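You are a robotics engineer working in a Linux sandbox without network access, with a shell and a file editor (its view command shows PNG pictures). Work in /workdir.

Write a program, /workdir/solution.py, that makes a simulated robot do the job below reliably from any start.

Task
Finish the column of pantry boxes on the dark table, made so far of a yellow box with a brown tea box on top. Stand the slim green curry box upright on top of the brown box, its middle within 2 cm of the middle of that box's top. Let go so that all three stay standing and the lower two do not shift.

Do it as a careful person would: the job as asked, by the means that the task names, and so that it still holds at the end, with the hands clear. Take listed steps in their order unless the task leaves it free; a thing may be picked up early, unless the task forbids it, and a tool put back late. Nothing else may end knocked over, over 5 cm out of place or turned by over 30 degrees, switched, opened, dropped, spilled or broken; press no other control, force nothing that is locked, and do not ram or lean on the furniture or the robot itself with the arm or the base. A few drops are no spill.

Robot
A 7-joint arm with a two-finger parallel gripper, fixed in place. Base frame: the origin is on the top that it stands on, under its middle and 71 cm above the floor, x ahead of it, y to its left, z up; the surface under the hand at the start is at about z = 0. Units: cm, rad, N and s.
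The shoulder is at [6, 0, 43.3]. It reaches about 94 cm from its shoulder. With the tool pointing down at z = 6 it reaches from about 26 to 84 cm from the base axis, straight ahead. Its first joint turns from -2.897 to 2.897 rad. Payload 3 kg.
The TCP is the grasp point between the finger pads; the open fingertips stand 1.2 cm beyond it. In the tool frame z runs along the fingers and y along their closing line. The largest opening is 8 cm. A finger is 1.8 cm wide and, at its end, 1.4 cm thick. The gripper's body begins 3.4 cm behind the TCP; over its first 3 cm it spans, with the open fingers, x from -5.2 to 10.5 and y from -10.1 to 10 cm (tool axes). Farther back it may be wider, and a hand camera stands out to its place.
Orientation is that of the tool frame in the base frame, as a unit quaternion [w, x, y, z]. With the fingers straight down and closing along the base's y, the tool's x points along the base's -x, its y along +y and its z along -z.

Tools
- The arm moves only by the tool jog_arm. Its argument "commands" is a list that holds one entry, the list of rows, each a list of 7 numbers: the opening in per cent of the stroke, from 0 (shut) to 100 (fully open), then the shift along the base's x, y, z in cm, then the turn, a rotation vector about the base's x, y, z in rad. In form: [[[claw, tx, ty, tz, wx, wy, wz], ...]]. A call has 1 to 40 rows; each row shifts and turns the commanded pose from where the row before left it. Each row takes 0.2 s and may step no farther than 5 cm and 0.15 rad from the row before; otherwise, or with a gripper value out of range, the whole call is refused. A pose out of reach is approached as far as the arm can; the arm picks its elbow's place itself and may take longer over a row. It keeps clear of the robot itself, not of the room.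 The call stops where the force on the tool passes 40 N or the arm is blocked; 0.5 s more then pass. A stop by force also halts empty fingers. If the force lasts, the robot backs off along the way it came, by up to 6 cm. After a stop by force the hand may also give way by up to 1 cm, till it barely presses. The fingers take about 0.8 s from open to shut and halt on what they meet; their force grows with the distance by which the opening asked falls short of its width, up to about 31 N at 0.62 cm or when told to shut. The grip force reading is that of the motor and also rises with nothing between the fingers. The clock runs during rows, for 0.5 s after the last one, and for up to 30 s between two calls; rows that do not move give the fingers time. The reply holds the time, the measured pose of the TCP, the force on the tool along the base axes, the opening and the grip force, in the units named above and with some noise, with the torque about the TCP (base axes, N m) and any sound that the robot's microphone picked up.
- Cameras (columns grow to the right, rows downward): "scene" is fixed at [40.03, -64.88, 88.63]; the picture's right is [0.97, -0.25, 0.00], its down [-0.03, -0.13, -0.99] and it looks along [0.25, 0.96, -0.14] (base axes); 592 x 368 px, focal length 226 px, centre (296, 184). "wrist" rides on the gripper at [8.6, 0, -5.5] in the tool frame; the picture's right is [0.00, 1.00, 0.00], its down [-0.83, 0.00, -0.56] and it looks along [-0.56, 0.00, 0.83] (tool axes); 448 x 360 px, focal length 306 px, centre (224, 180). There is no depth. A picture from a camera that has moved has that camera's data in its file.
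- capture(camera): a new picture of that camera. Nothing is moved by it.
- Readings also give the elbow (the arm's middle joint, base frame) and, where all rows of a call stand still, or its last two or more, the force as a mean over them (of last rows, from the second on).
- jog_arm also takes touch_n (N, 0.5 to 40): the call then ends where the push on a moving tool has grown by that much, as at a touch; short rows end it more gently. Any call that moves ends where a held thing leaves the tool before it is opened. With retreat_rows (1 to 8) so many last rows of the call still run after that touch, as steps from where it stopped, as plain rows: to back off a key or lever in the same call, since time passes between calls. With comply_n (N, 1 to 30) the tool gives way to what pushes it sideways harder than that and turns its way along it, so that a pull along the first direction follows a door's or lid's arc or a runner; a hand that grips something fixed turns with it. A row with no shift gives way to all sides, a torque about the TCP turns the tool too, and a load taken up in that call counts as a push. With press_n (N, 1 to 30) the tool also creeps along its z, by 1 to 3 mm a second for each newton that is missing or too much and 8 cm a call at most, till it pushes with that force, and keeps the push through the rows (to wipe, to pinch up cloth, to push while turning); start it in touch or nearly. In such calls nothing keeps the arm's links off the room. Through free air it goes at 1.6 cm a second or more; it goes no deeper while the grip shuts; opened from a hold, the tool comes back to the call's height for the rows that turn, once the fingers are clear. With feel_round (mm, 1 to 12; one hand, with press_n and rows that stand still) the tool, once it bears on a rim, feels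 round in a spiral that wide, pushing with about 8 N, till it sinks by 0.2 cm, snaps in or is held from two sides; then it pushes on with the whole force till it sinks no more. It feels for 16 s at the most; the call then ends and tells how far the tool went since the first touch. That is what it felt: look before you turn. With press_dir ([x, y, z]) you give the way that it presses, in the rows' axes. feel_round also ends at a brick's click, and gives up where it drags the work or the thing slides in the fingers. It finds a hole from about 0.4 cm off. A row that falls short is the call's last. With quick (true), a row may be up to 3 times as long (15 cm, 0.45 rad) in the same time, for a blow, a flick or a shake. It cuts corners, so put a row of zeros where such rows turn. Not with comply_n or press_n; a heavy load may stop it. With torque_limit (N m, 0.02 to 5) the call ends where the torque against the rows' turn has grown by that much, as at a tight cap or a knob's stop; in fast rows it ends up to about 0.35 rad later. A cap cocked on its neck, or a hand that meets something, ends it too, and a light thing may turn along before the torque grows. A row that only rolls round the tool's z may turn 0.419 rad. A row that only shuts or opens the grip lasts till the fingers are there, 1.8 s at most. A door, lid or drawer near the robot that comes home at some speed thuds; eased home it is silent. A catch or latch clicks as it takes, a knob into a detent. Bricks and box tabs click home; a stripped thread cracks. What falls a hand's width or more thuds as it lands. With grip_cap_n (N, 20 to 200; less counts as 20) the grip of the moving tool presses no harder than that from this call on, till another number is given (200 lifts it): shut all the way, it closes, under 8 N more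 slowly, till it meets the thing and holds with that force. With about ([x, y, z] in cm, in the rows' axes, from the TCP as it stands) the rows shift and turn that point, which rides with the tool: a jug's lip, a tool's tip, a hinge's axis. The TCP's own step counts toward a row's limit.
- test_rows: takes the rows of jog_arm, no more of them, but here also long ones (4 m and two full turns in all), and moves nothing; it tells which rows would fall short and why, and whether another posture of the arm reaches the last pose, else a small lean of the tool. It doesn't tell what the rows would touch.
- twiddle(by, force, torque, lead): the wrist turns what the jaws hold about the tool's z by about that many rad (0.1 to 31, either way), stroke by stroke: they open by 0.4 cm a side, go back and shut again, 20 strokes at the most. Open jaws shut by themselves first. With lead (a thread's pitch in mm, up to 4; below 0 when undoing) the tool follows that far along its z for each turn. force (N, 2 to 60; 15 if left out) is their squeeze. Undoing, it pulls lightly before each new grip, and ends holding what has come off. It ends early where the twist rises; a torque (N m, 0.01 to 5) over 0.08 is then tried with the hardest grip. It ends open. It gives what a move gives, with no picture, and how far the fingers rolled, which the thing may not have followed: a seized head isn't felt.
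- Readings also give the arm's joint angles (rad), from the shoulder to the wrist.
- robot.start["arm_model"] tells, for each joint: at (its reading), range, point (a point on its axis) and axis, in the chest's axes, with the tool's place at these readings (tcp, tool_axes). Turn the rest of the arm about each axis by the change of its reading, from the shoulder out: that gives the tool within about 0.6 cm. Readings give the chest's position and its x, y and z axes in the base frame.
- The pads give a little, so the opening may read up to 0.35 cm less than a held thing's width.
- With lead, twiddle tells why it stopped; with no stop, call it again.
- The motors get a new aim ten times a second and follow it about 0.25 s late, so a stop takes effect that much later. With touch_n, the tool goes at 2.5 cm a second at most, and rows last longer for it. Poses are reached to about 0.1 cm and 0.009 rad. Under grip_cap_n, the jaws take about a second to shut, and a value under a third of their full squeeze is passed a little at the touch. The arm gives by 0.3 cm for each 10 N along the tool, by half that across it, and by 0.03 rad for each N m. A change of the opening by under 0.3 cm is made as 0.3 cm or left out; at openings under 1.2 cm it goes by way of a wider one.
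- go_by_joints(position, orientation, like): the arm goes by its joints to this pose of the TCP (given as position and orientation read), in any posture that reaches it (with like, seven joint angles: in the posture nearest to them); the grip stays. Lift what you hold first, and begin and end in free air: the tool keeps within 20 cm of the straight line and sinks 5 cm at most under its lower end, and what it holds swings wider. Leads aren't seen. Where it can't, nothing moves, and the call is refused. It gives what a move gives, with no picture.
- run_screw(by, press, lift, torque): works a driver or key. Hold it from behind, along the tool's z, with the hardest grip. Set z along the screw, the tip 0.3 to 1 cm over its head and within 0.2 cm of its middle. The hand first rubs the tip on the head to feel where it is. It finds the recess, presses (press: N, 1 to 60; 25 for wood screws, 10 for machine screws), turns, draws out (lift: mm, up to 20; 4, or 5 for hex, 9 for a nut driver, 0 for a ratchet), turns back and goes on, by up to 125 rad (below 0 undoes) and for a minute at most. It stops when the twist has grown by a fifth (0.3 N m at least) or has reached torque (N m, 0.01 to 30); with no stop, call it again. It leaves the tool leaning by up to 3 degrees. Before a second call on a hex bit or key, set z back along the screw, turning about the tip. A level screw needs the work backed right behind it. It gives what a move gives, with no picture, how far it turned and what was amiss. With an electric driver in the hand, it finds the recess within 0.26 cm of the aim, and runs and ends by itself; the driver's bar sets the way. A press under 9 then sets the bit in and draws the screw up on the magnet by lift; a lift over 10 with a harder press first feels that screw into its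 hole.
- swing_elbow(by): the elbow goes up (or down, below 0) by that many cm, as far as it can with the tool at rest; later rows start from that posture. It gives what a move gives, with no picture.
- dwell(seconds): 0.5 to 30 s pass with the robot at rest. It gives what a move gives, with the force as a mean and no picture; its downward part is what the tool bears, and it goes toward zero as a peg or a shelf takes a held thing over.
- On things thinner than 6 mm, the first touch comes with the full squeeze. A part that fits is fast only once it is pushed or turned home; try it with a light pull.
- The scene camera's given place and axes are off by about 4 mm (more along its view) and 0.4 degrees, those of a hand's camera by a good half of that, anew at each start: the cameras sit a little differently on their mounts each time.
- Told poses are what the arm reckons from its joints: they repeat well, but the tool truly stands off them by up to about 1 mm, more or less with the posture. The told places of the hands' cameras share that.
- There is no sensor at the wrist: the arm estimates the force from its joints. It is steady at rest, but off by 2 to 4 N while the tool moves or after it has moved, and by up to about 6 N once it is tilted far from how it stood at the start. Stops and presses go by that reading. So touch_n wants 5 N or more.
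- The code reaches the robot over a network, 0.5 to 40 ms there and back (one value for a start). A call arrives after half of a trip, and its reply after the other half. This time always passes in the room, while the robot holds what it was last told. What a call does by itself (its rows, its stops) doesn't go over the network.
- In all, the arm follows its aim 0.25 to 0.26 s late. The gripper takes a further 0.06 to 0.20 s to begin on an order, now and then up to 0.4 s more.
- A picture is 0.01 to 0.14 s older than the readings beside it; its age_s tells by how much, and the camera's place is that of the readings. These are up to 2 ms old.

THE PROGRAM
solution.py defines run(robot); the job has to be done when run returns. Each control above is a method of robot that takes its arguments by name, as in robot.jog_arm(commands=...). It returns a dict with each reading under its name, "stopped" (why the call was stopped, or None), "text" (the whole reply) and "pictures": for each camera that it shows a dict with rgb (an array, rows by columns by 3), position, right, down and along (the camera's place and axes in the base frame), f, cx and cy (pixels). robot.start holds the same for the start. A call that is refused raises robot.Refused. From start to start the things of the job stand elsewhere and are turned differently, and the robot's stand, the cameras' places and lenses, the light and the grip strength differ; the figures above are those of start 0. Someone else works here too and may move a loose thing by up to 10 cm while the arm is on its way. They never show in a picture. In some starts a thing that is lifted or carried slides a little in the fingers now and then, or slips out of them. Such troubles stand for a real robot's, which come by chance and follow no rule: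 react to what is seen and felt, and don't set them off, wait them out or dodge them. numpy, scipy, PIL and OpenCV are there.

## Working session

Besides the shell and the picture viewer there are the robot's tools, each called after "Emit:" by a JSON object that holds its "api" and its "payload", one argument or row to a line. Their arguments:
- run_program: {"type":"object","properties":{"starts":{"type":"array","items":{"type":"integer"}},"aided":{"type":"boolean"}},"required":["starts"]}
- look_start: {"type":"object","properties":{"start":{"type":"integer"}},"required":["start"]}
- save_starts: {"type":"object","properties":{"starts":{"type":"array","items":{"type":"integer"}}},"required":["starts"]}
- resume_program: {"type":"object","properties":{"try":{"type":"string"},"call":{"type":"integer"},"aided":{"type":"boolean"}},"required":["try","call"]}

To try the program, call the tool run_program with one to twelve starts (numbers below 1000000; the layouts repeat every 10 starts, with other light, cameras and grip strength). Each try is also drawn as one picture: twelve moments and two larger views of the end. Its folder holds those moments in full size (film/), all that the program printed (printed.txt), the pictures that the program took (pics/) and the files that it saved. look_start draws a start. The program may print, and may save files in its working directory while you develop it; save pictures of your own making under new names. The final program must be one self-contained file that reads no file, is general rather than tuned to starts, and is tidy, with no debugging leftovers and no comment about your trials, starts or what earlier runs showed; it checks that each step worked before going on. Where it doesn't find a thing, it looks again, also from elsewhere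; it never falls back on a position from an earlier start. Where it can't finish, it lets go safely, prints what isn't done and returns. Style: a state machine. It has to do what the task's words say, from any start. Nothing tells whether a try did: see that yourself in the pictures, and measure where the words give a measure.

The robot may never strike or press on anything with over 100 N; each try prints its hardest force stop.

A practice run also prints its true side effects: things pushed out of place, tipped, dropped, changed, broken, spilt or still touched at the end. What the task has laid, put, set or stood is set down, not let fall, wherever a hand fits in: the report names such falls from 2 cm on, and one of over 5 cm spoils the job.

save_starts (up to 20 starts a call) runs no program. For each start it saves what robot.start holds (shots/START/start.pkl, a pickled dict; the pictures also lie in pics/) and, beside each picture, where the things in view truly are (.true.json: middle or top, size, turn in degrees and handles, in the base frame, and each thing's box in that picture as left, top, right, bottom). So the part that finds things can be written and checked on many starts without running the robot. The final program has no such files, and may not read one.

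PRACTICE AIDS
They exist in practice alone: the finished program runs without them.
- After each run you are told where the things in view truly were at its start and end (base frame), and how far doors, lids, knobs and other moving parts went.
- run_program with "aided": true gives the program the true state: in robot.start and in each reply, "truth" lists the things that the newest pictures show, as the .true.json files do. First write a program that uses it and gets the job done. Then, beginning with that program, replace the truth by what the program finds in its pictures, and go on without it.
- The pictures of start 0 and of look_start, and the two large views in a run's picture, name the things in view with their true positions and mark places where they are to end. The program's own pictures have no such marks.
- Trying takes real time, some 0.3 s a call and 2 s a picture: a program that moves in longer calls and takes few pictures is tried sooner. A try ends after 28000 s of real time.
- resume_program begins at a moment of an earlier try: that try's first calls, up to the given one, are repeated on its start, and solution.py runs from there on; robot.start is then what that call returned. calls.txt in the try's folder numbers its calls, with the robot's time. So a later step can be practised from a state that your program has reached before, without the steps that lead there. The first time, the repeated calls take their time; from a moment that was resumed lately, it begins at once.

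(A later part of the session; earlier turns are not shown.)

```bash
cd /workdir; sed -n 1,400p src/c_job.py
```

```text
# ---------------------------------------------------------------- grasps and routes

# tip, entry: where the box fills the whole stroke, the fingertip corner that goes in first (tool frame), and how deep.
Grasp = namedtuple("Grasp", "on_box opening width tip entry", defaults=[None, None])
# start: the posture from which the grasp is approached; rise: how high a fallen box is lifted; end: the posture
# in which it then hangs over its goal, unless it is only tipped up.
Plan = namedtuple("Plan", "grasp goal start rise end", defaults=[None, None])

CARRY_GAP = 4.5     # how far over its goal a box is carried
HOVER = 5.5         # how far short of a grasp the hand stops to look
TRAVEL_Z = 36.0     # height at which the empty hand is over everything
AIM = 1.2           # how far off the middle the curry box may stand without being set again
SKIM = 0.3          # how far over the table the foot of a box stays while it is tipped up
ROLL = 0.08         # how much the hand is rolled while its first fingertip goes in beside a box that lies flat
HEADINGS = np.arange(12) * np.pi / 6


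def is_upright(pose):
    return pose.R[2, 2] > 0.999


def upright_at(foot, R):
    """The curry box standing on that spot, facing the way R does."""
    return Pose(foot + Z * CURRY[2] / 2, turn(Z * np.arctan2(R[1, 0], R[0, 0])))


def top_of(tea):
    return tea.p + Z * TEA[2] / 2


def way_in(tool):
    """From free air to a grasp: high over it, just short of it, and there."""
    near = tool.backed(HOVER)
    return [near.shifted(4 * Z).raised_to(TRAVEL_Z), near, tool]


def away_from(tea, pose):
    """The level direction from the column to the pose; it fades out over the column."""
    away = level(pose.p - tea.p)
    return away / max(np.linalg.norm(away), 5.0)


def upright_grasps(curry, tea):
    """Ways to take the standing box by its broad faces, each with a cost: central, deep and clear ones cost least."""
    column = column_of(tea)
    for heading, lean, along, depth in itertools.product((0, np.pi), np.radians([0, -15, 15, -30, 30, 45, 60, 70, 80]),
                                                         (0, -1, 1, -2, 2, -2.8, 2.8, -3.5, 3.5), (2.8, 2.3, 1.8, 1.3)):
        on_box = Pose(R=turn(Z * heading)) @ Pose((along, 0, CURRY[2] / 2 - depth), pointing(0, lean))
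        if lean * along < 0 or clearance(HAND, [on_box], [Box(Pose(), CURRY)]) < 0.55:
            continue
        tool = curry @ on_box
        approach = [tool, tool.backed(HOVER / 2), tool.backed(HOVER), tool.backed(HOVER).shifted(6 * Z)]
        lifted = [tool.shifted(rise * (Z + 0.15 * away_from(tea, curry))) for rise in (4, 9)]
        hand_room = clearance(HAND, approach + lifted, column)
        # Glossy tops glare least when the camera looks back along the base's x.
        glare = max(0, (tool.R @ CAMERA_ALONG)[0] + 0.3)
        for opening in (8.0, 6.0, 4.6, 3.8):
            room = min(hand_room, clearance(finger_points(opening), approach, column))
            cost = (2.5 * max(0, 2.0 - room) + 8 * max(0, 1.2 - room) + max(2.5 * lean, -6 * lean) + 0.7 * abs(along)
                    - 1.2 * depth - 0.4 * opening + glare + 8 * max(0, 4.6 - opening, abs(along) - 2.8))
            if room > 0.4:
                yield cost, Grasp(on_box, opening, CURRY[1])


def edging_axes(curry, grasp):
    """The way up from the flat box, and the way across it from the leading fingertip."""
    return curry.R @ resting_axes(curry)[0].R[:, 2], -np.sign(grasp.tip[1]) * curry.R @ grasp.on_box.R[:, 1]


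def edging(curry, grasp, outside, depth, roll):
    """The tool pose with the leading fingertip that far outside the flat box and below its top, the other raised."""
    tool, (up, inward) = curry @ grasp.on_box, edging_axes(curry, grasp)
    rolled = tool.turned(roll * np.cross(inward, up), tool.to_base(grasp.tip))
    return rolled.shifted((grasp.entry - depth) * up - outside * inward)


def pushed(curry, point, shift):
    """Where the lying box goes when this point of it is moved over the table: off its middle, it turns too."""
    lever = level(point - curry.p)
    spin = np.cross(lever, shift)[2] / (lever @ lever + (CURRY[0] ** 2 + CURRY[2] ** 2) / 4.5)
    return curry.turned(spin * Z, point).shifted(shift)


def shoved(curry, grasp, by):
    """Where the flat box goes when the leading fingertip pushes it that far."""
    return pushed(curry, (curry @ grasp.on_box).to_base(grasp.tip), by * edging_axes(curry, grasp)[1])


def way_down(curry, grasp):
    """From free air to a grasp of the fallen box, by way of the outermost poses of edging in."""
    high, near, tool = way_in(curry @ grasp.on_box)
    if grasp.tip is None:
        return [high, near, tool]
    return [high, near, edging(curry, grasp, 0.8, 0.6, ROLL), shoved(curry, grasp, 1.0) @ grasp.on_box]


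def way_out(tool, grasp):
    """From a box that has been let go to free air."""
    near = tool.backed(HOVER) if grasp.tip is None else tool.shifted(4 * Z)
    return [near, near.shifted(4 * Z).raised_to(TRAVEL_Z)]


def fallen_grasps(curry):
    """Ways to take the fallen box from above, with the box in front of the camera."""
    axes, (length, width, height) = resting_axes(curry)
    for heading, lean, along in itertools.product((0, np.pi), np.radians([-45, -30, -15, 0, 15, 30, 45, 60, 75]),
                                                  np.array([-1, -0.5, 0, 0.5, 1]) * (length / 2 - 1.2)):
        R = turn(Z * heading) @ pointing(0, lean)
        if width < STROKE - 1:
            grasps = [Grasp(axes @ Pose((along, 0, height / 2 - depth), R), opening, width)
                      for depth in (1.8, 2.8, 5.5, 8.0) for opening in (8.0, 5.5, 4.2)]
        else:
            corner = np.array([-0.9 * np.sign(lean), 0, 1.2])
            grasps = [Grasp(axes @ Pose((along, 0, height / 2 - entry) - R @ corner, R), STROKE, width,
                            corner + side * STROKE / 2 * Y, entry) for side in (-1, 1) for entry in (2.1, 1.6) if lean]
        for grasp in grasps:
            held = Box(grasp.on_box.inverse(), CURRY)
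            if ((held.corners() - CAMERA_AT) @ CAMERA_ALONG).min() > 2 and held.distance(HAND).min() > 0.55:
                yield grasp


def can_stand(grasp):
    """Whether a box so held can be stood up. Pads that span its whole width only come off near its top."""
    height, pointing_up = grasp.on_box.p[2], grasp.on_box.R[2, 2]
    return (pointing_up < 0.1 and height > -0.1) if grasp.tip is None else (pointing_up < 0 and height > 5)


def can_tip(curry, goal):
    """Whether a box that lies level is near enough to a standing pose to be tipped up into it."""
    return (is_upright(goal) and np.linalg.norm(level(goal.p - curry.p)) < 16
            and np.linalg.norm(turn_between(curry.R, goal.R)) < 2.0 and np.abs(curry.R[2]).max() > 0.999)


def tipping_route(curry, goal):
    """Poses of the box on its way from lying to standing. Its foot stays at the table, which catches it if it sags."""
    return [pose.shifted((TABLE + SKIM - lowest(pose)) * Z) for pose in sweep(curry, goal)[1:]]


def carry_route(tool, hold, goal, tea):
    """Tool poses that take the held box up and over its goal, by the shortest way that is clear of the column."""
    above, load = (goal @ hold.inverse()).shifted(CARRY_GAP * Z), laden_hand(hold)
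    start = tool.shifted(1.5 * away_from(tea, tool))
    for up, over in ((0.2, 0.5), (0.2, 0.3), (0.4, 0.3), (0.4, 0.1), (0.7, 0.1), (1.0, 0.0)):
        route = [start.shifted(up * (above.p[2] - tool.p[2]) * Z),
                 start.toward(above, over).raised_to(above.p[2]), above]
        if clearance(load, sweep(*route), column_of(tea)) > 2.0:
            break
    return route


def beside_column(above, origin, tea):
    """A tool pose level with the one above the column, from which the camera sees its top past the held box."""
    side = above.R[:, 1] * np.copysign(9.0, (origin.p - above.p) @ above.R[:, 1])
    poses = [above.shifted(side + back * unit(level(above.R[:, 0]))) for back in sorted(range(-10, 13, 2), key=abs)]
    return max(poses, key=lambda pose: min(0.99, unit(pose.to_local(top_of(tea) + side) - CAMERA_AT) @ CAMERA_ALONG))


# ---------------------------------------------------------------- planning

def plan_stacking(arm, curry, tea):
    """The best grasp of the standing box with which the arm can take it onto the column, or None."""
    options = [(cost + arm.distrust(curry @ grasp.on_box), grasp) for cost, grasp in upright_grasps(curry, tea)]
    for _, grasp in sorted(options, key=first):
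        tool, hold = curry @ grasp.on_box, grasp.on_box.inverse()
        for R in sorted((tea.R @ flip for flip in HALF_TURNS[:2]), key=lambda R: -R[:, 0] @ curry.R[:, 0]):
            goal = upright_at(top_of(tea), R)
            poses = way_in(tool) + carry_route(tool, hold, goal, tea) + [goal @ grasp.on_box]
            for chain in arm.postures(poses, column_of(tea)):
                return Plan(grasp, goal, chain[0])
    return None


class Righting:
    """Plans how to stand the fallen box on the table, or how to get it to where that can be done."""

    RISES = (DISHES + 3, DISHES + 10, DISHES + 18, COLUMN_TOP + 8)

    def __init__(self, arm, curry, tea, clutter):
        self.arm, self.curry, self.tea, self.clutter, self.column = arm, curry, tea, clutter, column_of(tea)
        self.spots, self.standing_costs = self.free_spots(), {}

    def free_spots(self):
        """A few places with bare table all round, near the column but with room for the hand; with their costs."""
        disc = np.array([(r * np.cos(a), r * np.sin(a), 0) for r in (2, 5, 8, 11) for a in np.arange(0, 6.28, 0.3)])
        places = np.c_[PLACES, np.full(len(PLACES), TABLE)]
        places = places[np.abs(np.linalg.norm(level(places - self.tea.p), axis=1) - 23) < 7]
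        costs = np.array([20 * self.clutter.hides(place + disc).mean() + 0.1 * abs(np.linalg.norm(place) - 62)
                          + 0.1 * np.linalg.norm(level(place - self.tea.p)) for place in places])
        spots = []
        for k in np.argsort(costs):
            if costs[k] < costs.min() + 3 and all(np.linalg.norm(places[k] - spot) > 5 for _, spot in spots):
                spots.append((costs[k] - costs.min(), places[k]))
        return spots[:7]

    def tightness(self, curry, grasp):
        """A cost for how little room there is for the grasp; infinite if there is none."""
        way, hand = way_down(curry, grasp), hand_points(grasp.opening)
        if clearance(hand, way[2:], [layer(0)]) < 0.4 or clearance(hand, way, self.column) < 0.7:
            return np.inf
        room, (axes, size) = clearance(hand, sweep(*way), self.column), resting_axes(curry)
        cost = (2.5 * max(0, 2.0 - room) + 0.3 * max(self.clutter.risk(pose.to_base(hand)) for pose in way[2:])
                + np.arccos(np.clip(-way[1].R[2, 2], -1, 1)) - 0.2 * grasp.opening
                + 0.5 * max(-3, (axes.inverse() @ grasp.on_box).p[2] - size[2] / 2))
        if grasp.tip is not None:
            before, after = (self.room_for(pose) for pose in (curry, shoved(curry, grasp, 1.8)))
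            tip = (curry @ grasp.on_box).to_base(grasp.tip)
            raised = max(0, tip[2] - TABLE - size[2] + grasp.entry)
            cost += 15 * (after < min(0, before)) + raised + 4 * (2.1 - grasp.entry)
        return cost if room > 0.7 else np.inf

    def room_for(self, curry):
        return clearance(Box(curry, CURRY).skin(), [Pose()], self.column)

    def lifting(self, curry, grasp):
        """Postures in which the grasp is approached and the box is lifted by each of the rises, or None."""
        lifted = [(curry @ grasp.on_box).shifted(rise * Z) for rise in self.RISES]
        chain = next(self.arm.postures(way_down(curry, grasp) + lifted, self.column), None)
        return chain and chain[:1] + chain[-len(lifted):]

    def goals(self, curry, grasp, standing):
        """Poses in which the box can be left, with their costs, cheapest first."""
        rest = at_rest(Pose(R=UPRIGHT if standing else curry.R if abs(curry.R[2, 2]) < 0.7 else ON_EDGE))
        hand, options = hand_points(grasp.opening), []
        for (cost, spot), yaw in itertools.product(self.spots, HEADINGS):
            goal = Pose(level(spot), turn(yaw * Z)) @ rest
            tool, angle = goal @ grasp.on_box, np.linalg.norm(turn_between(curry.R, goal.R))
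            if standing and grasp.tip is not None and not can_tip(curry, goal):
                continue
            if (clearance(hand, [tool], [layer(0)]) > 0.4
                    and clearance(hand, [tool, *way_out(tool, grasp)], self.column) > 2.5):
                options.append((cost + 0.3 * self.clutter.risk(tool.to_base(hand)) + 0.5 * angle, goal))
        return sorted(options, key=first)

    def swings(self, grasp, lifted, goal):
        """Plans for the lowest clear swing from one of the lifted postures to over the goal, with their costs."""
        tool, load = goal @ grasp.on_box, laden_hand(grasp.on_box.inverse())
        poses = [tool.shifted(rise * Z) for rise in self.RISES[::-1]] + [tool, *way_out(tool, grasp)]
        for chain in itertools.islice(self.arm.postures(poses, self.column), 2):
            for rise, start, end in zip(self.RISES, lifted[1:], chain[len(self.RISES) - 1::-1]):
                if self.arm.swing_is_clear(start, end, load, self.column + [layer(DISHES - 2)]):
                    yield (0.12 * rise + 0.4 * np.abs(end - start).max() + 3 * is_upright(goal),
                           Plan(grasp, goal, lifted[0], rise, end))
                    break

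    def tippings(self, curry, grasp, goal):
        """A plan, if there is one, to raise the held end of the box till it stands at the goal; with its cost."""
        way, load = [pose @ grasp.on_box for pose in tipping_route(curry, goal)], laden_hand(grasp.on_box.inverse())
        if clearance(load, way, self.column) > 2.0 and clearance(HAND, way, [layer(0)]) > 0.4:
            poses = way_down(curry, grasp) + way[1::2] + way_out(way[-1], grasp)
            for chain in itertools.islice(self.arm.postures(poses, self.column), 1):
                risk = max(self.clutter.risk(pose.to_base(load)) for pose in way)
                yield 2 + 0.3 * risk, Plan(grasp, goal, chain[0], SKIM)

    def carrying_plans(self, curry, grasp, standing, bound):
        """Ever cheaper plans under the bound that stand the box or lay it elsewhere, with their costs."""
        lifted = self.lifting(curry, grasp)
        for goal_cost, goal in self.goals(curry, grasp, standing) if lifted else []:
            if goal_cost + 2.5 > bound:
                break
            if not standing:
                goal_cost += self.standing_cost(goal)
            plans = itertools.chain(self.tippings(curry, grasp, goal) if can_tip(curry, goal) else [],
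                                    self.swings(grasp, lifted, goal) if grasp.tip is None or not standing else [])
            for cost, plan in plans if goal_cost + 2 < bound else []:
                if goal_cost + cost < bound:
                    bound = goal_cost + cost
                    yield bound, plan

    def standing_cost(self, curry):
        """How hard it would be to stand the box from this pose. The fewer grasps serve, the less leeway there is."""
        key = tuple(np.round(np.r_[curry.p, curry.R[:, 2]], 1))
        if key not in self.standing_costs:
            options = [(self.tightness(curry, grasp), grasp) for grasp in fallen_grasps(curry) if can_stand(grasp)]
            options = [(cost, grasp) for cost, grasp in options if cost < 12 and self.lifting(curry, grasp)]
            self.standing_costs[key] = next((0.5 * (cost + rest) + 32 / len(options) - 4
                                             for cost, grasp in sorted(options, key=first)[:3]
                                             for rest, _ in self.carrying_plans(curry, grasp, True, np.inf)), np.inf)
        return self.standing_costs[key]

    def plan(self, lay_cost):
        """The cheapest plan that lifts the box, or None."""
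        options = []
        for grasp in fallen_grasps(self.curry):
            cost = self.tightness(self.curry, grasp) + self.arm.distrust(self.curry @ grasp.on_box)
            if can_stand(grasp):
                options.append((cost + 3 * (1 + grasp.on_box.R[2, 2]), grasp, True))
            if abs(self.curry.R[2, 2]) < 0.7 or self.curry.R[2, 2] < 0:
                options.append((cost + lay_cost + 0.15 * grasp.on_box.p[2] ** 2, grasp, False))
        bound, best = 40.0, None
        for grasp_cost, grasp, standing in sorted(options, key=first):
            if grasp_cost + 2.5 > bound:
                break
            for cost, plan in self.carrying_plans(self.curry, grasp, standing, bound - grasp_cost):
                bound, best = grasp_cost + cost, plan
        return best

    def strokes(self):
        """Ways to push the box toward the free spots: a cost, a point low on one of its sides, and the shift."""
        axes, size = resting_axes(self.curry)
        frame = self.curry @ axes
        sides = [(-1, 0), (1, 0), *itertools.product((-0.7, 0, 0.7), (-1, 1))]
        for (x, y), reach in itertools.product(sides, (4, 8, 12)):
            point = frame.to_base(size / 2 * (x, y, -1)) + 0.9 * Z
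            shift, way = -reach * unit(level(frame.R @ (y * Y if y else x * X))), [self.curry]
            for k in range(4):
                way.append(pushed(way[-1], point + k * shift / 4, shift / 4))
            if min(self.room_for(pose) for pose in way[1:]) > min(1.5, self.room_for(self.curry) - 0.3):
                swept = np.vstack([Box(pose, CURRY + 2).skin() for pose in way[1:]]) * (1, 1, 0) + TABLE * Z
                off_spot = min(cost + 0.4 * np.linalg.norm(level(way[-1].p - spot)) for cost, spot in self.spots)
                cramped = 0.5 * max(0, 8 - self.room_for(way[-1]))
                yield 40 * self.clutter.hides(swept).mean() + cramped + off_spot, point, shift

    def push(self):
        """The tool's way and its first posture for the best stroke in reach, or None."""
        hand, box, options = hand_points(0.0), [Box(self.curry, CURRY)], []
        for (cost, point, shift), lean, heading in itertools.product(self.strokes(), np.radians([0, 25, 50]), HEADINGS):
            R = pointing(heading, lean)
            start = Pose(point - 3 * unit(shift) - R @ (-0.9, 0, 1.2), R)
            end = start.shifted(shift + 2 * unit(shift))
            way = [start.raised_to(TRAVEL_Z), start.shifted(4 * Z), start, end, end.shifted(-unit(shift))]
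            if (clearance(hand, way[1:3], box) > 0.6 and clearance(hand, way[2:], self.column) > 1.2
                    and clearance(HAND, [start.shifted(3 * unit(shift))], box + [layer(0)]) > 0.5):
                risk = max(self.clutter.risk(pose.to_base(hand)) for pose in way[2:])
                options.append((cost + 0.3 * risk + lean + 3 * self.arm.distrust(start),
                                way + [way[-1].raised_to(TRAVEL_Z)]))
        for cost, way in sorted(options, key=first):
            if cost < 40 and clearance(hand, sweep(*way), self.column) > 1.2:
                for chain in self.arm.postures(way, self.column):
                    return way, chain[0]
        return None


# ---------------------------------------------------------------- the job

def is_curry(seen, colours=0.5):
    return seen is not None and seen.colours > colours and seen.in_view > 0.2


def is_column(seen):
    return seen is not None and seen.in_view > 0.2 and seen.colours > (0.15 if seen.edges > 0.7 else 0.4)


class Job:
    """The state machine: each state is a method that does one step, checks it and returns the next state."""

    MOST_VISITS = 40

    def __init__(self, robot):
        self.robot, self.arm = robot, Arm(robot)
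        self.tea = self.curry = None    # where the two boxes were last seen
        self.views = []                 # the wrist camera's latest pictures
        self.clutter = None             # where other things may be, once the curry box has fallen
        self.plan = None                # how the curry box is taken, and where it goes
        self.hold = None                # its pose in the tool frame, while it is held
        self.visits = Counter()

    def run(self):
        state = self.survey
        while state:
            self.visits[state.__name__] += 1
            try:
                if self.visits[state.__name__] > self.MOST_VISITS:
                    raise Trouble(f"the step '{state.__name__}' keeps failing")
                state = state()
            except Dropped:
                print("The curry box slipped out of the fingers.")
                state = self.back_off
            except (Trouble, self.robot.Refused) as trouble:
                print(f"Not done: the curry box is not standing on the column, because {trouble}.")
                state = self.let_go()

    # ---- states

    def survey(self):
        """Look over the table till the column and the curry box have both been seen well."""
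        spots, self.curry = self.likely_spots(), None
        for attempt in range(16):
            if not spots:
                break
            if not self.look_at(spots.pop(0), 52, np.pi, 0.3, attempt // 2):
                continue
            view = self.view()
            column = find_column(view, self.tea)
            if is_column(column) and column.in_view > 0.8:
                self.tea = column.pose
            curry = find_curry(view, column.pose if is_column(column) else self.tea)
            if is_curry(curry) and curry.in_view > 0.8:
                self.curry = curry.pose
            if self.tea and self.curry:
                return self.approach if self.visits["survey"] == 1 and is_upright(self.curry) else self.inspect
            if attempt < 6:
                glimpses = [(column, is_column(column) and not self.tea), (curry, is_curry(curry) and not self.curry)]
                spots = [seen.pose.p for seen, wanted in glimpses if wanted] + spots
        raise Trouble("the curry box cannot be found" if self.tea else "the column cannot be found")

    def inspect(self):
        """Look at a box that has fallen from more sides, to see how it lies and what is around it."""
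        views = self.views[-1:]
```

```bash
cd /workdir; sed -n '401,$p' src/c_job.py
```

```text
        for variant in (1, 2):
            if self.look_at(self.curry.p, 46, np.pi, 0.3, variant):
                views.append(self.view())
        if self.curry.p[2] < COLUMN_TOP:
            self.curry = find_fallen(views, self.tea, self.curry, Clutter(self.views))
        self.clutter = Clutter(views, [Box(self.curry, CURRY)])
        return self.verify if self.curry.p[2] > COLUMN_TOP and is_upright(self.curry) else self.approach

    def approach(self):
        """Choose a grasp and bring the open fingers round the box, looking again on the way."""
        arm = self.arm
        if is_upright(self.curry):
            self.plan = plan_stacking(arm, self.curry, self.tea)
        else:
            self.plan = Righting(arm, self.curry, self.tea, self.clutter).plan(7 + self.visits["turn_over"])
        if not self.plan:
            return self.push if self.clutter else self.survey
        grasp, column = self.plan.grasp, column_of(self.tea)
        self.travel(self.plan.start)
        arm.grip(grasp.opening)
        for stage in range(2):
            way = way_down(self.curry, grasp)[stage:]
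            if not (arm.keeps_clear(way, column) and arm.move(way[0], step=2.0)):
                return self.withdraw("The arm does not get to the curry box this way.", stage)
            view = self.view()
            if Match(view, CURRY_BOX).support(self.curry)[2] > 0.3:
                seen = follow_curry(view, self.tea, self.curry)
                if not is_curry(seen, 0.25) or apart(seen.pose, self.curry) > (2.5 if self.plan.rise else 1.2):
                    return self.withdraw("The curry box is not where it was seen before.", stage)
                self.curry = seen.pose
        if not arm.keeps_clear(way_down(self.curry, grasp)[2:], column):
            return self.withdraw("The arm does not get to the curry box this way.", 1)
        if grasp.tip is not None:
            return self.edge_in
        if arm.move(self.curry @ grasp.on_box, step=0.5, touch_n=8):
            return self.take
        return self.withdraw("The fingers did not get round the curry box.", 2)

    def push(self):
        """Where the fingers cannot get round the fallen box, push it to a freer place with their tips."""
        arm = self.arm
        stroke = self.curry.p[2] < COLUMN_TOP and Righting(arm, self.curry, self.tea, self.clutter).push()
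        if not stroke:
            raise Trouble("the hand cannot get at it")
        way, posture = stroke
        arm.failed.append(way[2])
        self.travel(posture)
        arm.grip(0)
        if arm.keeps_clear(way, column_of(self.tea)) and arm.move(*way[:2], step=1.5, touch_n=15):
            arm.move(*way[2:-1], step=0.3, touch_n=7)
        arm.move(arm.pose.shifted(4 * Z), arm.pose.raised_to(TRAVEL_Z), step=1.5)
        arm.grip(STROKE)
        return self.survey

    def edge_in(self):
        """Get the fingers down both sides of the flat box, which is as wide as they open.

        Each fingertip in turn feels its top. Then the first goes down beside it and pushes it along,
        which leaves the second just clear of its far edge, and the hand rolls level and presses down.
        """
        arm, grasp = self.arm, self.plan.grasp
        up, inward = edging_axes(self.curry, grasp)
        across = np.cross(inward, up)

        def pose(outside, depth, roll):
            return edging(self.curry, grasp, outside, depth, roll)

        def sunk():
            return (pose(0, 0, 0).to_base(grasp.tip) - arm.pose.to_base(grasp.tip)) @ up

        def feel(outside):
            arm.move(pose(outside, -1.4, ROLL), step=1.0)
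            missed = arm.move(pose(outside, 1.8, ROLL), step=0.15, touch_n=6)
            depth = sunk()
            arm.move(pose(outside, depth - 1.0, ROLL), step=1.0)
            return np.nan if missed else depth

        near, far = feel(-1.0) + ROLL, feel(0.8) - ROLL * STROKE
        if not abs(far - near) < 1.4:
            return self.withdraw("The top of the curry box was not felt where it was seen.", 2)
        slope = (near - far) / STROKE if abs(near - far) > 0.2 else 0
        self.curry = self.curry.turned(slope * across, pose(0, 0, 0).to_base(grasp.tip)).shifted(-near * up)
        arm.move(pose(0.8, -0.6, ROLL), pose(0.8, 0.33, ROLL), step=0.3)
        self.curry = shoved(self.curry, grasp, 0.4)
        for _ in range(3):
            arm.move(pose(0, 0.33, ROLL), step=0.3, pressing=True)
            spin = turn_between(self.curry.R, follow_curry(self.view(), self.tea, self.curry).pose.R)
            self.curry = self.curry.turned(np.clip(spin @ up, -0.05, 0.05) * up, pose(0, 0, 0).to_base(grasp.tip))
            free, start, self.curry = arm.reading["wrist_force"], pose(0, 0.33, ROLL), shoved(self.curry, grasp, 0.5)
            arm.move(start, pose(0, 0.33, 0), step=0.1, pressing=True)
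            for depth in np.arange(0.6, grasp.entry + 0.9, 0.3):
                arm.move(pose(0, depth, 0), step=0.1, pressing=True)
                if sunk() > grasp.entry - 0.15 or np.subtract(arm.reading["wrist_force"], free) @ up > 23:
                    break
            if sunk() > 0.9:
                self.curry = arm.pose.shifted((sunk() - grasp.entry) * up) @ grasp.on_box.inverse()
                return self.take
        self.hold = arm.pose.inverse() @ self.curry
        arm.move(pose(0, 0, 0), step=0.3, pressing=True)
        self.release()
        return self.withdraw("The fingers did not get round the curry box.", 0)

    def take(self):
        """Shut the fingers and check that they hold the box as planned."""
        self.arm.grip(0)
        self.hold = self.arm.pose.inverse() @ self.curry
        if abs(self.arm.gap - self.plan.grasp.width) < 0.5 and self.hold_is_firm(1.5):
            return self.tip_up if self.plan.rise == SKIM else self.lift
        print("The fingers have not taken the curry box well.")
        self.release()
        return self.survey

    def lift(self):
        """Raise the box off its support and check that it has come along."""
        self.haul(self.arm.pose.shifted(3 * (Z + 0.15 * away_from(self.tea, self.curry))), step=1.0)
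        if not self.hold_is_firm(1.2) and self.visits["put_back"] < 5:
            print("The curry box has slid in the fingers.")
            return self.put_back
        return self.turn_over if self.plan.rise else self.place if self.curry.p[2] > COLUMN_TOP else self.carry

    def tip_up(self):
        """Raise the held end of the lying box till it stands on the table, and leave it there."""
        arm, goal = self.arm, self.plan.goal
        for stages_left in (3, 2, 1):
            route = [pose @ self.hold.inverse() for pose in tipping_route(arm.pose @ self.hold, goal)]
            if not arm.keeps_clear(route, column_of(self.tea)):
                print("The arm cannot tip the curry box up this way.")
                return self.put_back
            self.haul(*route[:1 + len(route) // stages_left], step=1.5)
            self.check_hold()
        self.curry = goal
        self.set_down(goal)
        self.release()
        return self.survey

    def turn_over(self):
        """Swing the fallen box round to its planned pose on the table, and leave it there."""
        plan = self.plan
        self.haul((self.curry @ plan.grasp.on_box).shifted(plan.rise * Z), step=2.0)
        arrived = self.arm.swing_to(plan.end)
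        self.check_grip()
        if not arrived:
            raise Trouble("the arm cannot turn it over")
        self.curry = plan.goal
        self.haul((plan.goal @ self.hold.inverse()).shifted(CARRY_GAP * Z), step=2.0)
        self.set_down(plan.goal)
        self.release()
        return self.survey

    def carry(self):
        """Take the box over the column, and see where the column's top is now."""
        route = carry_route(self.arm.pose, self.hold, self.plan.goal, self.tea)
        for way in (route, [beside_column(route[-1], self.curry, self.tea)]):
            self.haul(*way, step=2.0)
            view = self.view()
            self.check_hold(view)
            column = find_column(view, self.tea, [Box(self.arm.pose @ self.hold, CURRY)])
            if is_column(column):
                self.tea = column.pose
                return self.place
        print("The column is not where it was seen before.")
        self.haul(route[1], route[0], step=2.0)
        self.tea = None
        return self.put_back

    def place(self):
        """Set the box down on the middle of the brown box, and let go."""
        goal = upright_at(top_of(self.tea), self.plan.goal.R)
        self.haul((goal @ self.hold.inverse()).shifted(CARRY_GAP * Z), step=2.0)
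        self.set_down(goal)
        self.release()
        return self.verify

    def verify(self):
        """Look at the finished column; take the box again if it stands too far off the middle."""
        for attempt in range(3):
            if not self.look_at(top_of(self.tea) + 3 * Z, 38, np.pi - 0.7, 0.65, attempt):
                continue
            view = self.view()
            curry = find_curry(view, self.tea, upright_at(top_of(self.tea), self.curry.R))
            if not (is_curry(curry) and is_upright(curry.pose) and curry.pose.p[2] > COLUMN_TOP):
                continue
            column = find_column(view, self.tea, [Box(curry.pose, CURRY)])
            if is_column(column):
                self.tea = column.pose
            self.curry = curry.pose
            off = np.linalg.norm(level(self.curry.p - self.tea.p))
            if off > AIM and (self.visits["verify"] < 3 or off > 2.0):
                return self.approach
            print(f"Done: the curry box stands on the brown box, {off:.1f} cm from the middle of its top.")
            return None
        return self.survey

    def put_back(self):
        """Set the box down where it came from, so as to take it afresh."""
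        self.set_down(self.curry)
        self.release()
        return self.survey

    def back_off(self):
        """Take the empty hand out of the way of a box that has slipped."""
        self.hold = None
        self.arm.grip(self.plan.grasp.opening)
        self.arm.move(self.arm.pose.shifted(6 * Z).raised_to(TRAVEL_Z))
        return self.survey

    def let_go(self):
        """Leave things safe: whatever is held is set down, and the hand is raised."""
        try:
            if self.hold:
                self.set_down(self.curry)
                self.release()
            self.arm.move(self.arm.pose.raised_to(TRAVEL_Z))
        except (Trouble, Dropped, self.robot.Refused) as trouble:
            print(f"The hand could not be cleared: {trouble!r}")

    # ---- looking

    def view(self):
        picture = self.robot.capture(camera="wrist")["pictures"]["wrist"]
        view = View(picture, [finger.carried_by(self.arm.pose) for finger in fingers(self.arm.gap)])
        self.views = self.views[-40:] + [view]
        return view

    def likely_spots(self):
        """Where to look: where the scene camera sees the boxes, around them, then all over the table."""
        view = View(self.robot.capture(camera="scene")["pictures"]["scene"])
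        seen = find_curry(view, self.tea)
        curry, tea = seen.pose if is_curry(seen) else self.curry, self.tea
        if curry and not tea:
            seen = find_column(view, places=PLACES[np.linalg.norm(PLACES - curry.p[:2], axis=1) < 45])
            tea = seen.pose if seen and seen.edges > 0.7 else None
        known = [pose.p for pose in (curry, tea) if pose]
        spots = [np.mean(known, 0)] + [known[0] + 22 * way for way in (0 * X, Y, -Y, -X)] if known else []
        return spots + [turn(azimuth * Z) @ (62, 0, 10) for azimuth in (1.0, 1.5, 0.5, 0.0, -0.5)]

    def look_at(self, target, distance, heading, slant, variant):
        """Point the wrist camera at the target; each variant prefers another side. False if out of reach."""
        azimuth = np.arctan2(target[1], target[0])
        sides = [(heading, slant), (azimuth, slant + 0.3), (azimuth + np.pi / 2, slant)]
        for heading, tilt in sides[variant % 3:] + sides[:variant % 3]:
            pose = lookout(target, distance, heading, tilt).raised_to(COLUMN_TOP + CURRY[2] + 6)
            for joints, in self.arm.postures([pose], []):
                self.travel(joints)
                self.arm.move(self.arm.pose)
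                return True
        return False

    def check_hold(self, view=None):
        """Measure how the box sits in the fingers. False if the picture does not tell."""
        seen = find_held(view or self.view(), self.arm.pose, self.hold)
        found = seen.colours > 0.4 and seen.in_view > 0.05
        if found:
            self.hold = seen.pose
        return found

    def hold_is_firm(self, play):
        """Whether the box sits in the fingers as was thought. A fallen one may sag more, or be hidden by dishes."""
        before, seen = self.hold, self.check_hold()
        return apart(self.hold, before) < 4 if self.plan.rise else seen and apart(self.hold, before) < play

    def check_grip(self):
        if self.arm.gap < self.plan.grasp.width - 0.8 or "left the tool" in (self.arm.reading["stopped"] or ""):
            raise Dropped

    # ---- moving

    def travel(self, joints):
        """Take the empty hand to a posture, over the top of everything."""
        arm = self.arm
        obstacles = (column_of(self.tea) if self.tea else []) + ([Box(self.curry, CURRY)] if self.curry else [])
        for _ in range(3):
            path = [arm.forward(between)[0] for between in np.linspace(arm.joints, joints, 32)]
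            high = min(pose.p[2] for pose in path) > TRAVEL_Z - 4
            if high and clearance(hand_points(arm.gap), path, obstacles) > 2.5:
                break
            arm.move(arm.pose.shifted(6 * Z))
        if arm.swing_to(joints):
            return
        if self.tea or not all(arm.swing_to(posture) for posture in [*ROUND_THE_MAST, joints]):
            raise Trouble("the arm is blocked")

    def withdraw(self, reason, stages):
        """Give the grasp up, and go back by so many stages of the way in. Returns the next state."""
        print(reason)
        tool = self.curry @ self.plan.grasp.on_box
        self.arm.failed.append(tool)
        self.arm.move(self.arm.pose, *reversed(way_in(tool)[:stages]), step=2.0)
        return self.survey

    def haul(self, *poses, step, touch_n=None):
        """Move with the box in the fingers. True if a touch ended the move."""
        arrived = self.arm.move(*poses, step=step, **({"touch_n": touch_n} if touch_n else {}))
        self.check_grip()
        if not arrived and not touch_n:
            raise Trouble("the arm cannot go on with it")
        return not arrived

    def set_down(self, goal):
        """Lower the held box to the goal till its support is felt."""
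        arm = self.arm
        for _ in range(6):
            self.check_hold()
            tool = goal @ self.hold.inverse()
            height = arm.pose.p[2] - tool.p[2]
            if height > 2.0:
                touched = self.haul(tool.shifted(height * Z), tool.shifted(1.2 * Z), step=0.4, touch_n=8)
            else:
                touched = self.haul(tool.shifted(height * Z), tool.shifted(-1.2 * Z), step=0.15, touch_n=5)
            if touched:
                self.check_hold()
                if lowest(arm.pose @ self.hold) < lowest(goal) + 0.9:
                    return
        raise Trouble("no support is felt under it")

    def release(self):
        """Open the fingers and draw them off the box."""
        arm = self.arm
        arm.grip(self.plan.grasp.opening)
        self.curry = arm.pose @ self.hold
        if self.plan.grasp.tip is not None:
            self.twist_off()
        self.hold = None
        near, high = way_out(arm.pose, self.plan.grasp)
        arm.move(near, step=1.0)
        arm.move(high)

    def twist_off(self):
        """Open pads cling to a box as wide as the stroke: twist them to and fro as they rise, till it stays behind."""
        arm, box, origin = self.arm, self.curry, self.arm.pose
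        standing = is_upright(at_rest(box))
        # A lying box creeps the way the fingers point, so the hand draws back from it as it rises.
        rise = 0.3 * (Z if standing else Z - unit(level(origin.R[:, 2])))
        for _ in range(30):
            start = arm.pose
            depths, rest_depths = (-Box(pose, CURRY).distance(start.to_base(PAD)) for pose in (box, self.curry))
            if max(depths.max(), rest_depths.max()) < -0.5 or start.p[2] > origin.p[2] + 5:
                return
            middle = start.to_base(PAD[depths >= min(0, depths.max())].mean(0))
            twists = [start.turned(0.139 * (-1) ** k * start.R[:, 1], middle).shifted(rise * k / 8) for k in range(8)]
            if not arm.move(*twists, start.shifted(rise), step=3.5):
                arm.move(start.shifted(2 * rise), step=0.5)
            box = arm.pose @ self.hold if self.check_hold() else self.curry
            # If the box has come up with the pads, or its foot has crept from under it, bring it back to rest.
            foot = box.to_local(min(Box(box, CURRY).corners(), key=lambda corner: corner[2]))
            rest = self.curry.shifted(level(box.to_base(foot) - self.curry.to_base(foot)))
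            back = np.clip(rest.to_base(box.to_local(middle)) - middle, -1, (1, 1, 0))
            if not standing or np.linalg.norm(level(start.p - origin.p)) > 4:
                back *= Z
            if np.linalg.norm(back * (1, 1, 1.5)) > 0.6:
                arm.move(arm.pose.shifted(back + 0.2 * Z), step=0.3, touch_n=15)
                box = rest
        raise Trouble("it clings to the fingers")


def run(robot):
    Job(robot).run()
```

Emit:
{"api": "run_program", "payload": {
  "starts": [227,228,229,230,231,232,233,234,235,236,237,238],
  "aided": false
}}

```text
start 227: the program ran to its end; ended at 60 s after 37 calls; force stops 0; side effects: none; picture: runs/076_start227/film.png
truly, at the start (base frame, cm): curry roux box middle [25.5, 61.5, 8.0], turned 180.0 degrees; roasted tea box middle [25.0, 50.0, 21.0], turned 180.0 degrees
truly, at the end (base frame, cm): curry roux box middle [25.2, 50.0, 35.0], turned 179.0 degrees; roasted tea box middle [25.0, 50.0, 21.0], turned 180.0 degrees
truly, parts that move: dumpling press leaf turns from 0 (shut) to 180 (open) degrees: -0 at the start, -0 to -0 on the way, -0 at the end
Done: the curry box stands on the brown box, 0.3 cm from the middle of its top.

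start 228: the program ran to its end; ended at 48 s after 31 calls; force stops 0; side effects: none; picture: runs/076_start228/film.png
truly, at the start (base frame, cm): curry roux box middle [21.8, 68.7, 8.0], turned 180.0 degrees; roasted tea box middle [30.0, 50.0, 21.0], turned 180.0 degrees
truly, at the end (base frame, cm): curry roux box middle [30.2, 50.0, 35.0], turned 180.0 degrees; roasted tea box middle [30.0, 50.0, 21.0], turned 180.0 degrees
truly, parts that move: dumpling press leaf turns from 0 (shut) to 180 (open) degrees: -0 at the start, -0 to -0 on the way, -0 at the end
Done: the curry box stands on the brown box, 0.1 cm from the middle of its top.

start 229: the program ran to its end; ended at 48 s after 31 calls; force stops 0; side effects: none; picture: runs/076_start229/film.png
truly, at the start (base frame, cm): curry roux box middle [31.1, 68.0, 8.0], turned 180.0 degrees; roasted tea box middle [30.0, 50.0, 21.0], turned 180.0 degrees
truly, at the end (base frame, cm): curry roux box middle [30.1, 49.8, 35.0], turned 180.0 degrees; roasted tea box middle [30.0, 50.0, 21.0], turned -180.0 degrees
truly, parts that move: dumpling press leaf turns from 0 (shut) to 180 (open) degrees: -0 at the start, -0 to -0 on the way, -0 at the end
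Done: the curry box stands on the brown box, 0.1 cm from the middle of its top.

start 230: the program ran to its end; ended at 47 s after 30 calls; force stops 0; side effects: none; picture: runs/076_start230/film.png
truly, at the start (base frame, cm): curry roux box middle [12.0, 65.2, 8.0], turned 180.0 degrees; roasted tea box middle [25.0, 50.0, 21.0], turned 180.0 degrees
truly, at the end (base frame, cm): curry roux box middle [25.1, 50.1, 35.0], turned 180.0 degrees; roasted tea box middle [25.0, 50.0, 21.0], turned 180.0 degrees
truly, parts that move: dumpling press leaf turns from 0 (shut) to 180 (open) degrees: -0 at the start, -0 to -0 on the way, -0 at the end; rice cooker cancel key slides from 0 (shut) to 2 (open) mm: -0 at the start, -0 to -0 on the way, -0 at the end
Done: the curry box stands on the brown box, 0.1 cm from the middle of its top.

start 231: the program ran to its end; ended at 50 s after 31 calls; force stops 0; side effects: none; picture: runs/076_start231/film.png
truly, at the start (base frame, cm): curry roux box middle [21.9, 56.7, 8.0], turned 180.0 degrees; roasted tea box middle [30.0, 50.0, 21.0], turned 180.0 degrees
truly, at the end (base frame, cm): curry roux box middle [30.1, 49.9, 35.0], turned 180.0 degrees; roasted tea box middle [30.0, 50.0, 21.0], turned 180.0 degrees
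truly, parts that move: rice cooker start key slides from 0 (shut) to 2 (open) mm: -0 at the start, -0 to -0 on the way, -0 at the end; dumpling press leaf turns from 0 (shut) to 180 (open) degrees: -0 at the start, -0 to -0 on the way, -0 at the end; rice cooker cancel key slides from 0 (shut) to 2 (open) mm: -0 at the start, -0 to -0 on the way, -0 at the end
Done: the curry box stands on the brown box, 0.1 cm from the middle of its top.

start 232: the program ran to its end; ended at 50 s after 31 calls; force stops 0; side effects: none; picture: runs/076_start232/film.png
truly, at the start (base frame, cm): curry roux box middle [26.1, 74.9, 8.0], turned 180.0 degrees; roasted tea box middle [30.0, 50.0, 21.0], turned 180.0 degrees; sencha tin middle [-30.7, 59.1, 78.5], turned 66.0 degrees; roasted tea box middle [-30.1, 68.8, 79.0], turned 90.0 degrees; sencha tin middle [-39.2, 59.2, 78.5], turned 89.0 degrees; hot water unlock key middle [-16.2, 70.8, 24.3], slid to -0.0 (shut 0.0, open 0.2); rice cooker start key middle [-13.6, 45.2, 16.8], slid to -0.0 (shut 0.0, open 0.2); flowered tea cup middle [-31.1, 78.8, 75.8], turned 99.0 degrees; roasted tea box middle [-37.6, 68.8, 79.0], turned 92.0 degrees
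truly, at the end (base frame, cm): curry roux box middle [29.9, 49.9, 35.0], turned 179.0 degrees; roasted tea box middle [30.0, 50.0, 21.0], turned -180.0 degrees
truly, parts that move: hot water unlock key slides from 0 (shut) to 2 (open) mm: -0 at the start, -0 to -0 on the way, -0 at the end; rice cooker start key slides from 0 (shut) to 2 (open) mm: -0 at the start, -0 to -0 on the way, -0 at the end; dumpling press leaf turns from 0 (shut) to 180 (open) degrees: -0 at the start, -0 to -0 on the way, -0 at the end; hot water key slides from 0 (shut) to 2 (open) mm: -0 at the start, -0 to -0 on the way, -0 at the end
Done: the curry box stands on the brown box, 0.3 cm from the middle of its top.

start 233: the program ran to its end; ended at 52 s after 33 calls; force stops 0; side effects: none; picture: runs/076_start233/film.png
truly, at the start (base frame, cm): curry roux box middle [22.7, 62.3, 8.0], turned 180.0 degrees; roasted tea box middle [30.0, 50.0, 21.0], turned 180.0 degrees
truly, at the end (base frame, cm): curry roux box middle [30.2, 49.9, 35.0], turned 179.0 degrees; roasted tea box middle [30.0, 50.0, 21.0], turned 180.0 degrees
truly, parts that move: dumpling press leaf turns from 0 (shut) to 180 (open) degrees: -0 at the start, -0 to -0 on the way, -0 at the end; rice cooker start key slides from 0 (shut) to 2 (open) mm: -0 at the start, -0 to -0 on the way, -0 at the end; rice cooker cancel key slides from 0 (shut) to 2 (open) mm: -0 at the start, -0 to -0 on the way, -0 at the end
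Done: the curry box stands on the brown box, 0.3 cm from the middle of its top.

start 234: the program ran to its end; ended at 50 s after 31 calls; force stops 0; side effects: none; picture: runs/076_start234/film.png
truly, at the start (base frame, cm): curry roux box middle [19.5, 64.5, 8.0], turned 180.0 degrees; roasted tea box middle [30.0, 50.0, 21.0], turned 180.0 degrees
truly, at the end (base frame, cm): curry roux box middle [30.3, 49.9, 35.0], turned 179.0 degrees; roasted tea box middle [30.0, 50.0, 21.0], turned 180.0 degrees
truly, parts that move: dumpling press leaf turns from 0 (shut) to 180 (open) degrees: -0 at the start, -0 to -0 on the way, -0 at the end; rice cooker cancel key slides from 0 (shut) to 2 (open) mm: -0 at the start, -0 to -0 on the way, -0 at the end
Done: the curry box stands on the brown box, 0.4 cm from the middle of its top.

start 235: the program ran to its end; ended at 185 s after 115 calls; force stops 0; side effects: none; picture: runs/076_start235/film.png
truly, at the start (base frame, cm): curry roux box middle [18.6, 67.2, 8.0], turned 180.0 degrees; roasted tea box middle [25.0, 50.0, 21.0], turned 180.0 degrees
truly, at the end (base frame, cm): curry roux box middle [25.2, 50.0, 35.0], turned 179.0 degrees; roasted tea box middle [25.0, 50.0, 21.0], turned 180.0 degrees
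truly, parts that move: hot water unlock key slides from 0 (shut) to 2 (open) mm: -0 at the start, -0 to -0 on the way, -0 at the end; hot water key slides from 0 (shut) to 2 (open) mm: -0 at the start, -0 to -0 on the way, -0 at the end; dumpling press leaf turns from 0 (shut) to 180 (open) degrees: -0 at the start, -0 to -0 on the way, -0 at the end; rice cooker start key slides from 0 (shut) to 2 (open) mm: -0 at the start, -0 to -0 on the way, -0 at the end
The curry box has slid in the fingers.
The curry box has slid in the fingers.
The curry box slipped out of the fingers.
Done: the curry box stands on the brown box, 0.1 cm from the middle of its top.

start 236: the program ran to its end; ended at 48 s after 31 calls; force stops 0; side effects: none; picture: runs/076_start236/film.png
truly, at the start (base frame, cm): curry roux box middle [18.8, 60.9, 8.0], turned 180.0 degrees; roasted tea box middle [30.0, 50.0, 21.0], turned 180.0 degrees
truly, at the end (base frame, cm): curry roux box middle [30.1, 50.0, 35.0], turned 180.0 degrees; roasted tea box middle [30.0, 50.0, 21.0], turned 180.0 degrees
truly, parts that move: rice cooker start key slides from 0 (shut) to 2 (open) mm: -0 at the start, -0 to -0 on the way, -0 at the end; dumpling press leaf turns from 0 (shut) to 180 (open) degrees: -0 at the start, -0 to -0 on the way, -0 at the end
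Done: the curry box stands on the brown box, 0.1 cm from the middle of its top.

start 237: the program ran to its end; ended at 62 s after 37 calls; force stops 0; side effects: none; picture: runs/076_start237/film.png
truly, at the start (base frame, cm): curry roux box middle [25.5, 61.5, 8.0], turned 180.0 degrees; roasted tea box middle [25.0, 50.0, 21.0], turned 180.0 degrees; rice cooker start key middle [-18.6, 45.2, 16.8], slid to -0.0 (shut 0.0, open 0.2); rice cooker cancel key middle [-18.6, 34.8, 16.8], slid to -0.0 (shut 0.0, open 0.2); hot water unlock key middle [-21.2, 70.8, 24.3], slid to -0.0 (shut 0.0, open 0.2); rice cooker lid middle [-31.9, 40.0, 18.4], turned to -0.0 degrees (shut 0.0, open 88.0); hot water key middle [-21.2, 75.2, 24.3], slid to -0.0 (shut 0.0, open 0.2); hot water pot lid middle [-34.3, 73.0, 25.5], turned to -0.0 degrees (shut 0.0, open 85.0)
truly, at the end (base frame, cm): curry roux box middle [25.3, 50.0, 35.0], turned 179.0 degrees; roasted tea box middle [25.0, 50.0, 21.0], turned 180.0 degrees
truly, parts that move: rice cooker start key slides from 0 (shut) to 2 (open) mm: -0 at the start, -0 to -0 on the way, -0 at the end; rice cooker cancel key slides from 0 (shut) to 2 (open) mm: -0 at the start, -0 to -0 on the way, -0 at the end; hot water unlock key slides from 0 (shut) to 2 (open) mm: -0 at the start, -0 to -0 on the way, -0 at the end; rice cooker lid turns from 0 (shut) to 88 (open) degrees: -0 at the start, -0 to -0 on the way, -0 at the end; hot water key slides from 0 (shut) to 2 (open) mm: -0 at the start, -0 to -0 on the way, -0 at the end; hot water pot lid turns from 0 (shut) to 85 (open) degrees: -0 at the start, -0 to -0 on the way, -0 at the end; dumpling press leaf turns from 0 (shut) to 180 (open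) degrees: -0 at the start, -0 to -0 on the way, -0 at the end
Done: the curry box stands on the brown box, 0.4 cm from the middle of its top.

start 238: the program ran to its end; ended at 49 s after 31 calls; force stops 0; side effects: none; picture: runs/076_start238/film.png
truly, at the start (base frame, cm): curry roux box middle [21.8, 68.7, 8.0], turned 180.0 degrees; roasted tea box middle [30.0, 50.0, 21.0], turned 180.0 degrees; rice cooker start key middle [-13.6, 45.2, 16.8], slid to -0.0 (shut 0.0, open 0.2); hot water unlock key middle [-16.2, 70.8, 24.3], slid to -0.0 (shut 0.0, open 0.2); rice cooker cancel key middle [-13.6, 34.8, 16.8], slid to -0.0 (shut 0.0, open 0.2); hot water key middle [-16.2, 75.2, 24.3], slid to -0.0 (shut 0.0, open 0.2)
truly, at the end (base frame, cm): curry roux box middle [30.2, 50.0, 35.0], turned 180.0 degrees; roasted tea box middle [30.0, 50.0, 21.0], turned 180.0 degrees
truly, parts that move: rice cooker start key slides from 0 (shut) to 2 (open) mm: -0 at the start, -0 to -0 on the way, -0 at the end; hot water unlock key slides from 0 (shut) to 2 (open) mm: -0 at the start, -0 to -0 on the way, -0 at the end; rice cooker cancel key slides from 0 (shut) to 2 (open) mm: -0 at the start, -0 to -0 on the way, -0 at the end; hot water key slides from 0 (shut) to 2 (open) mm: -0 at the start, -0 to -0 on the way, -0 at the end; dumpling press leaf turns from 0 (shut) to 180 (open) degrees: -0 at the start, -0 to -0 on the way, -0 at the end
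Done: the curry box stands on the brown box, 0.1 cm from the middle of its top.
```

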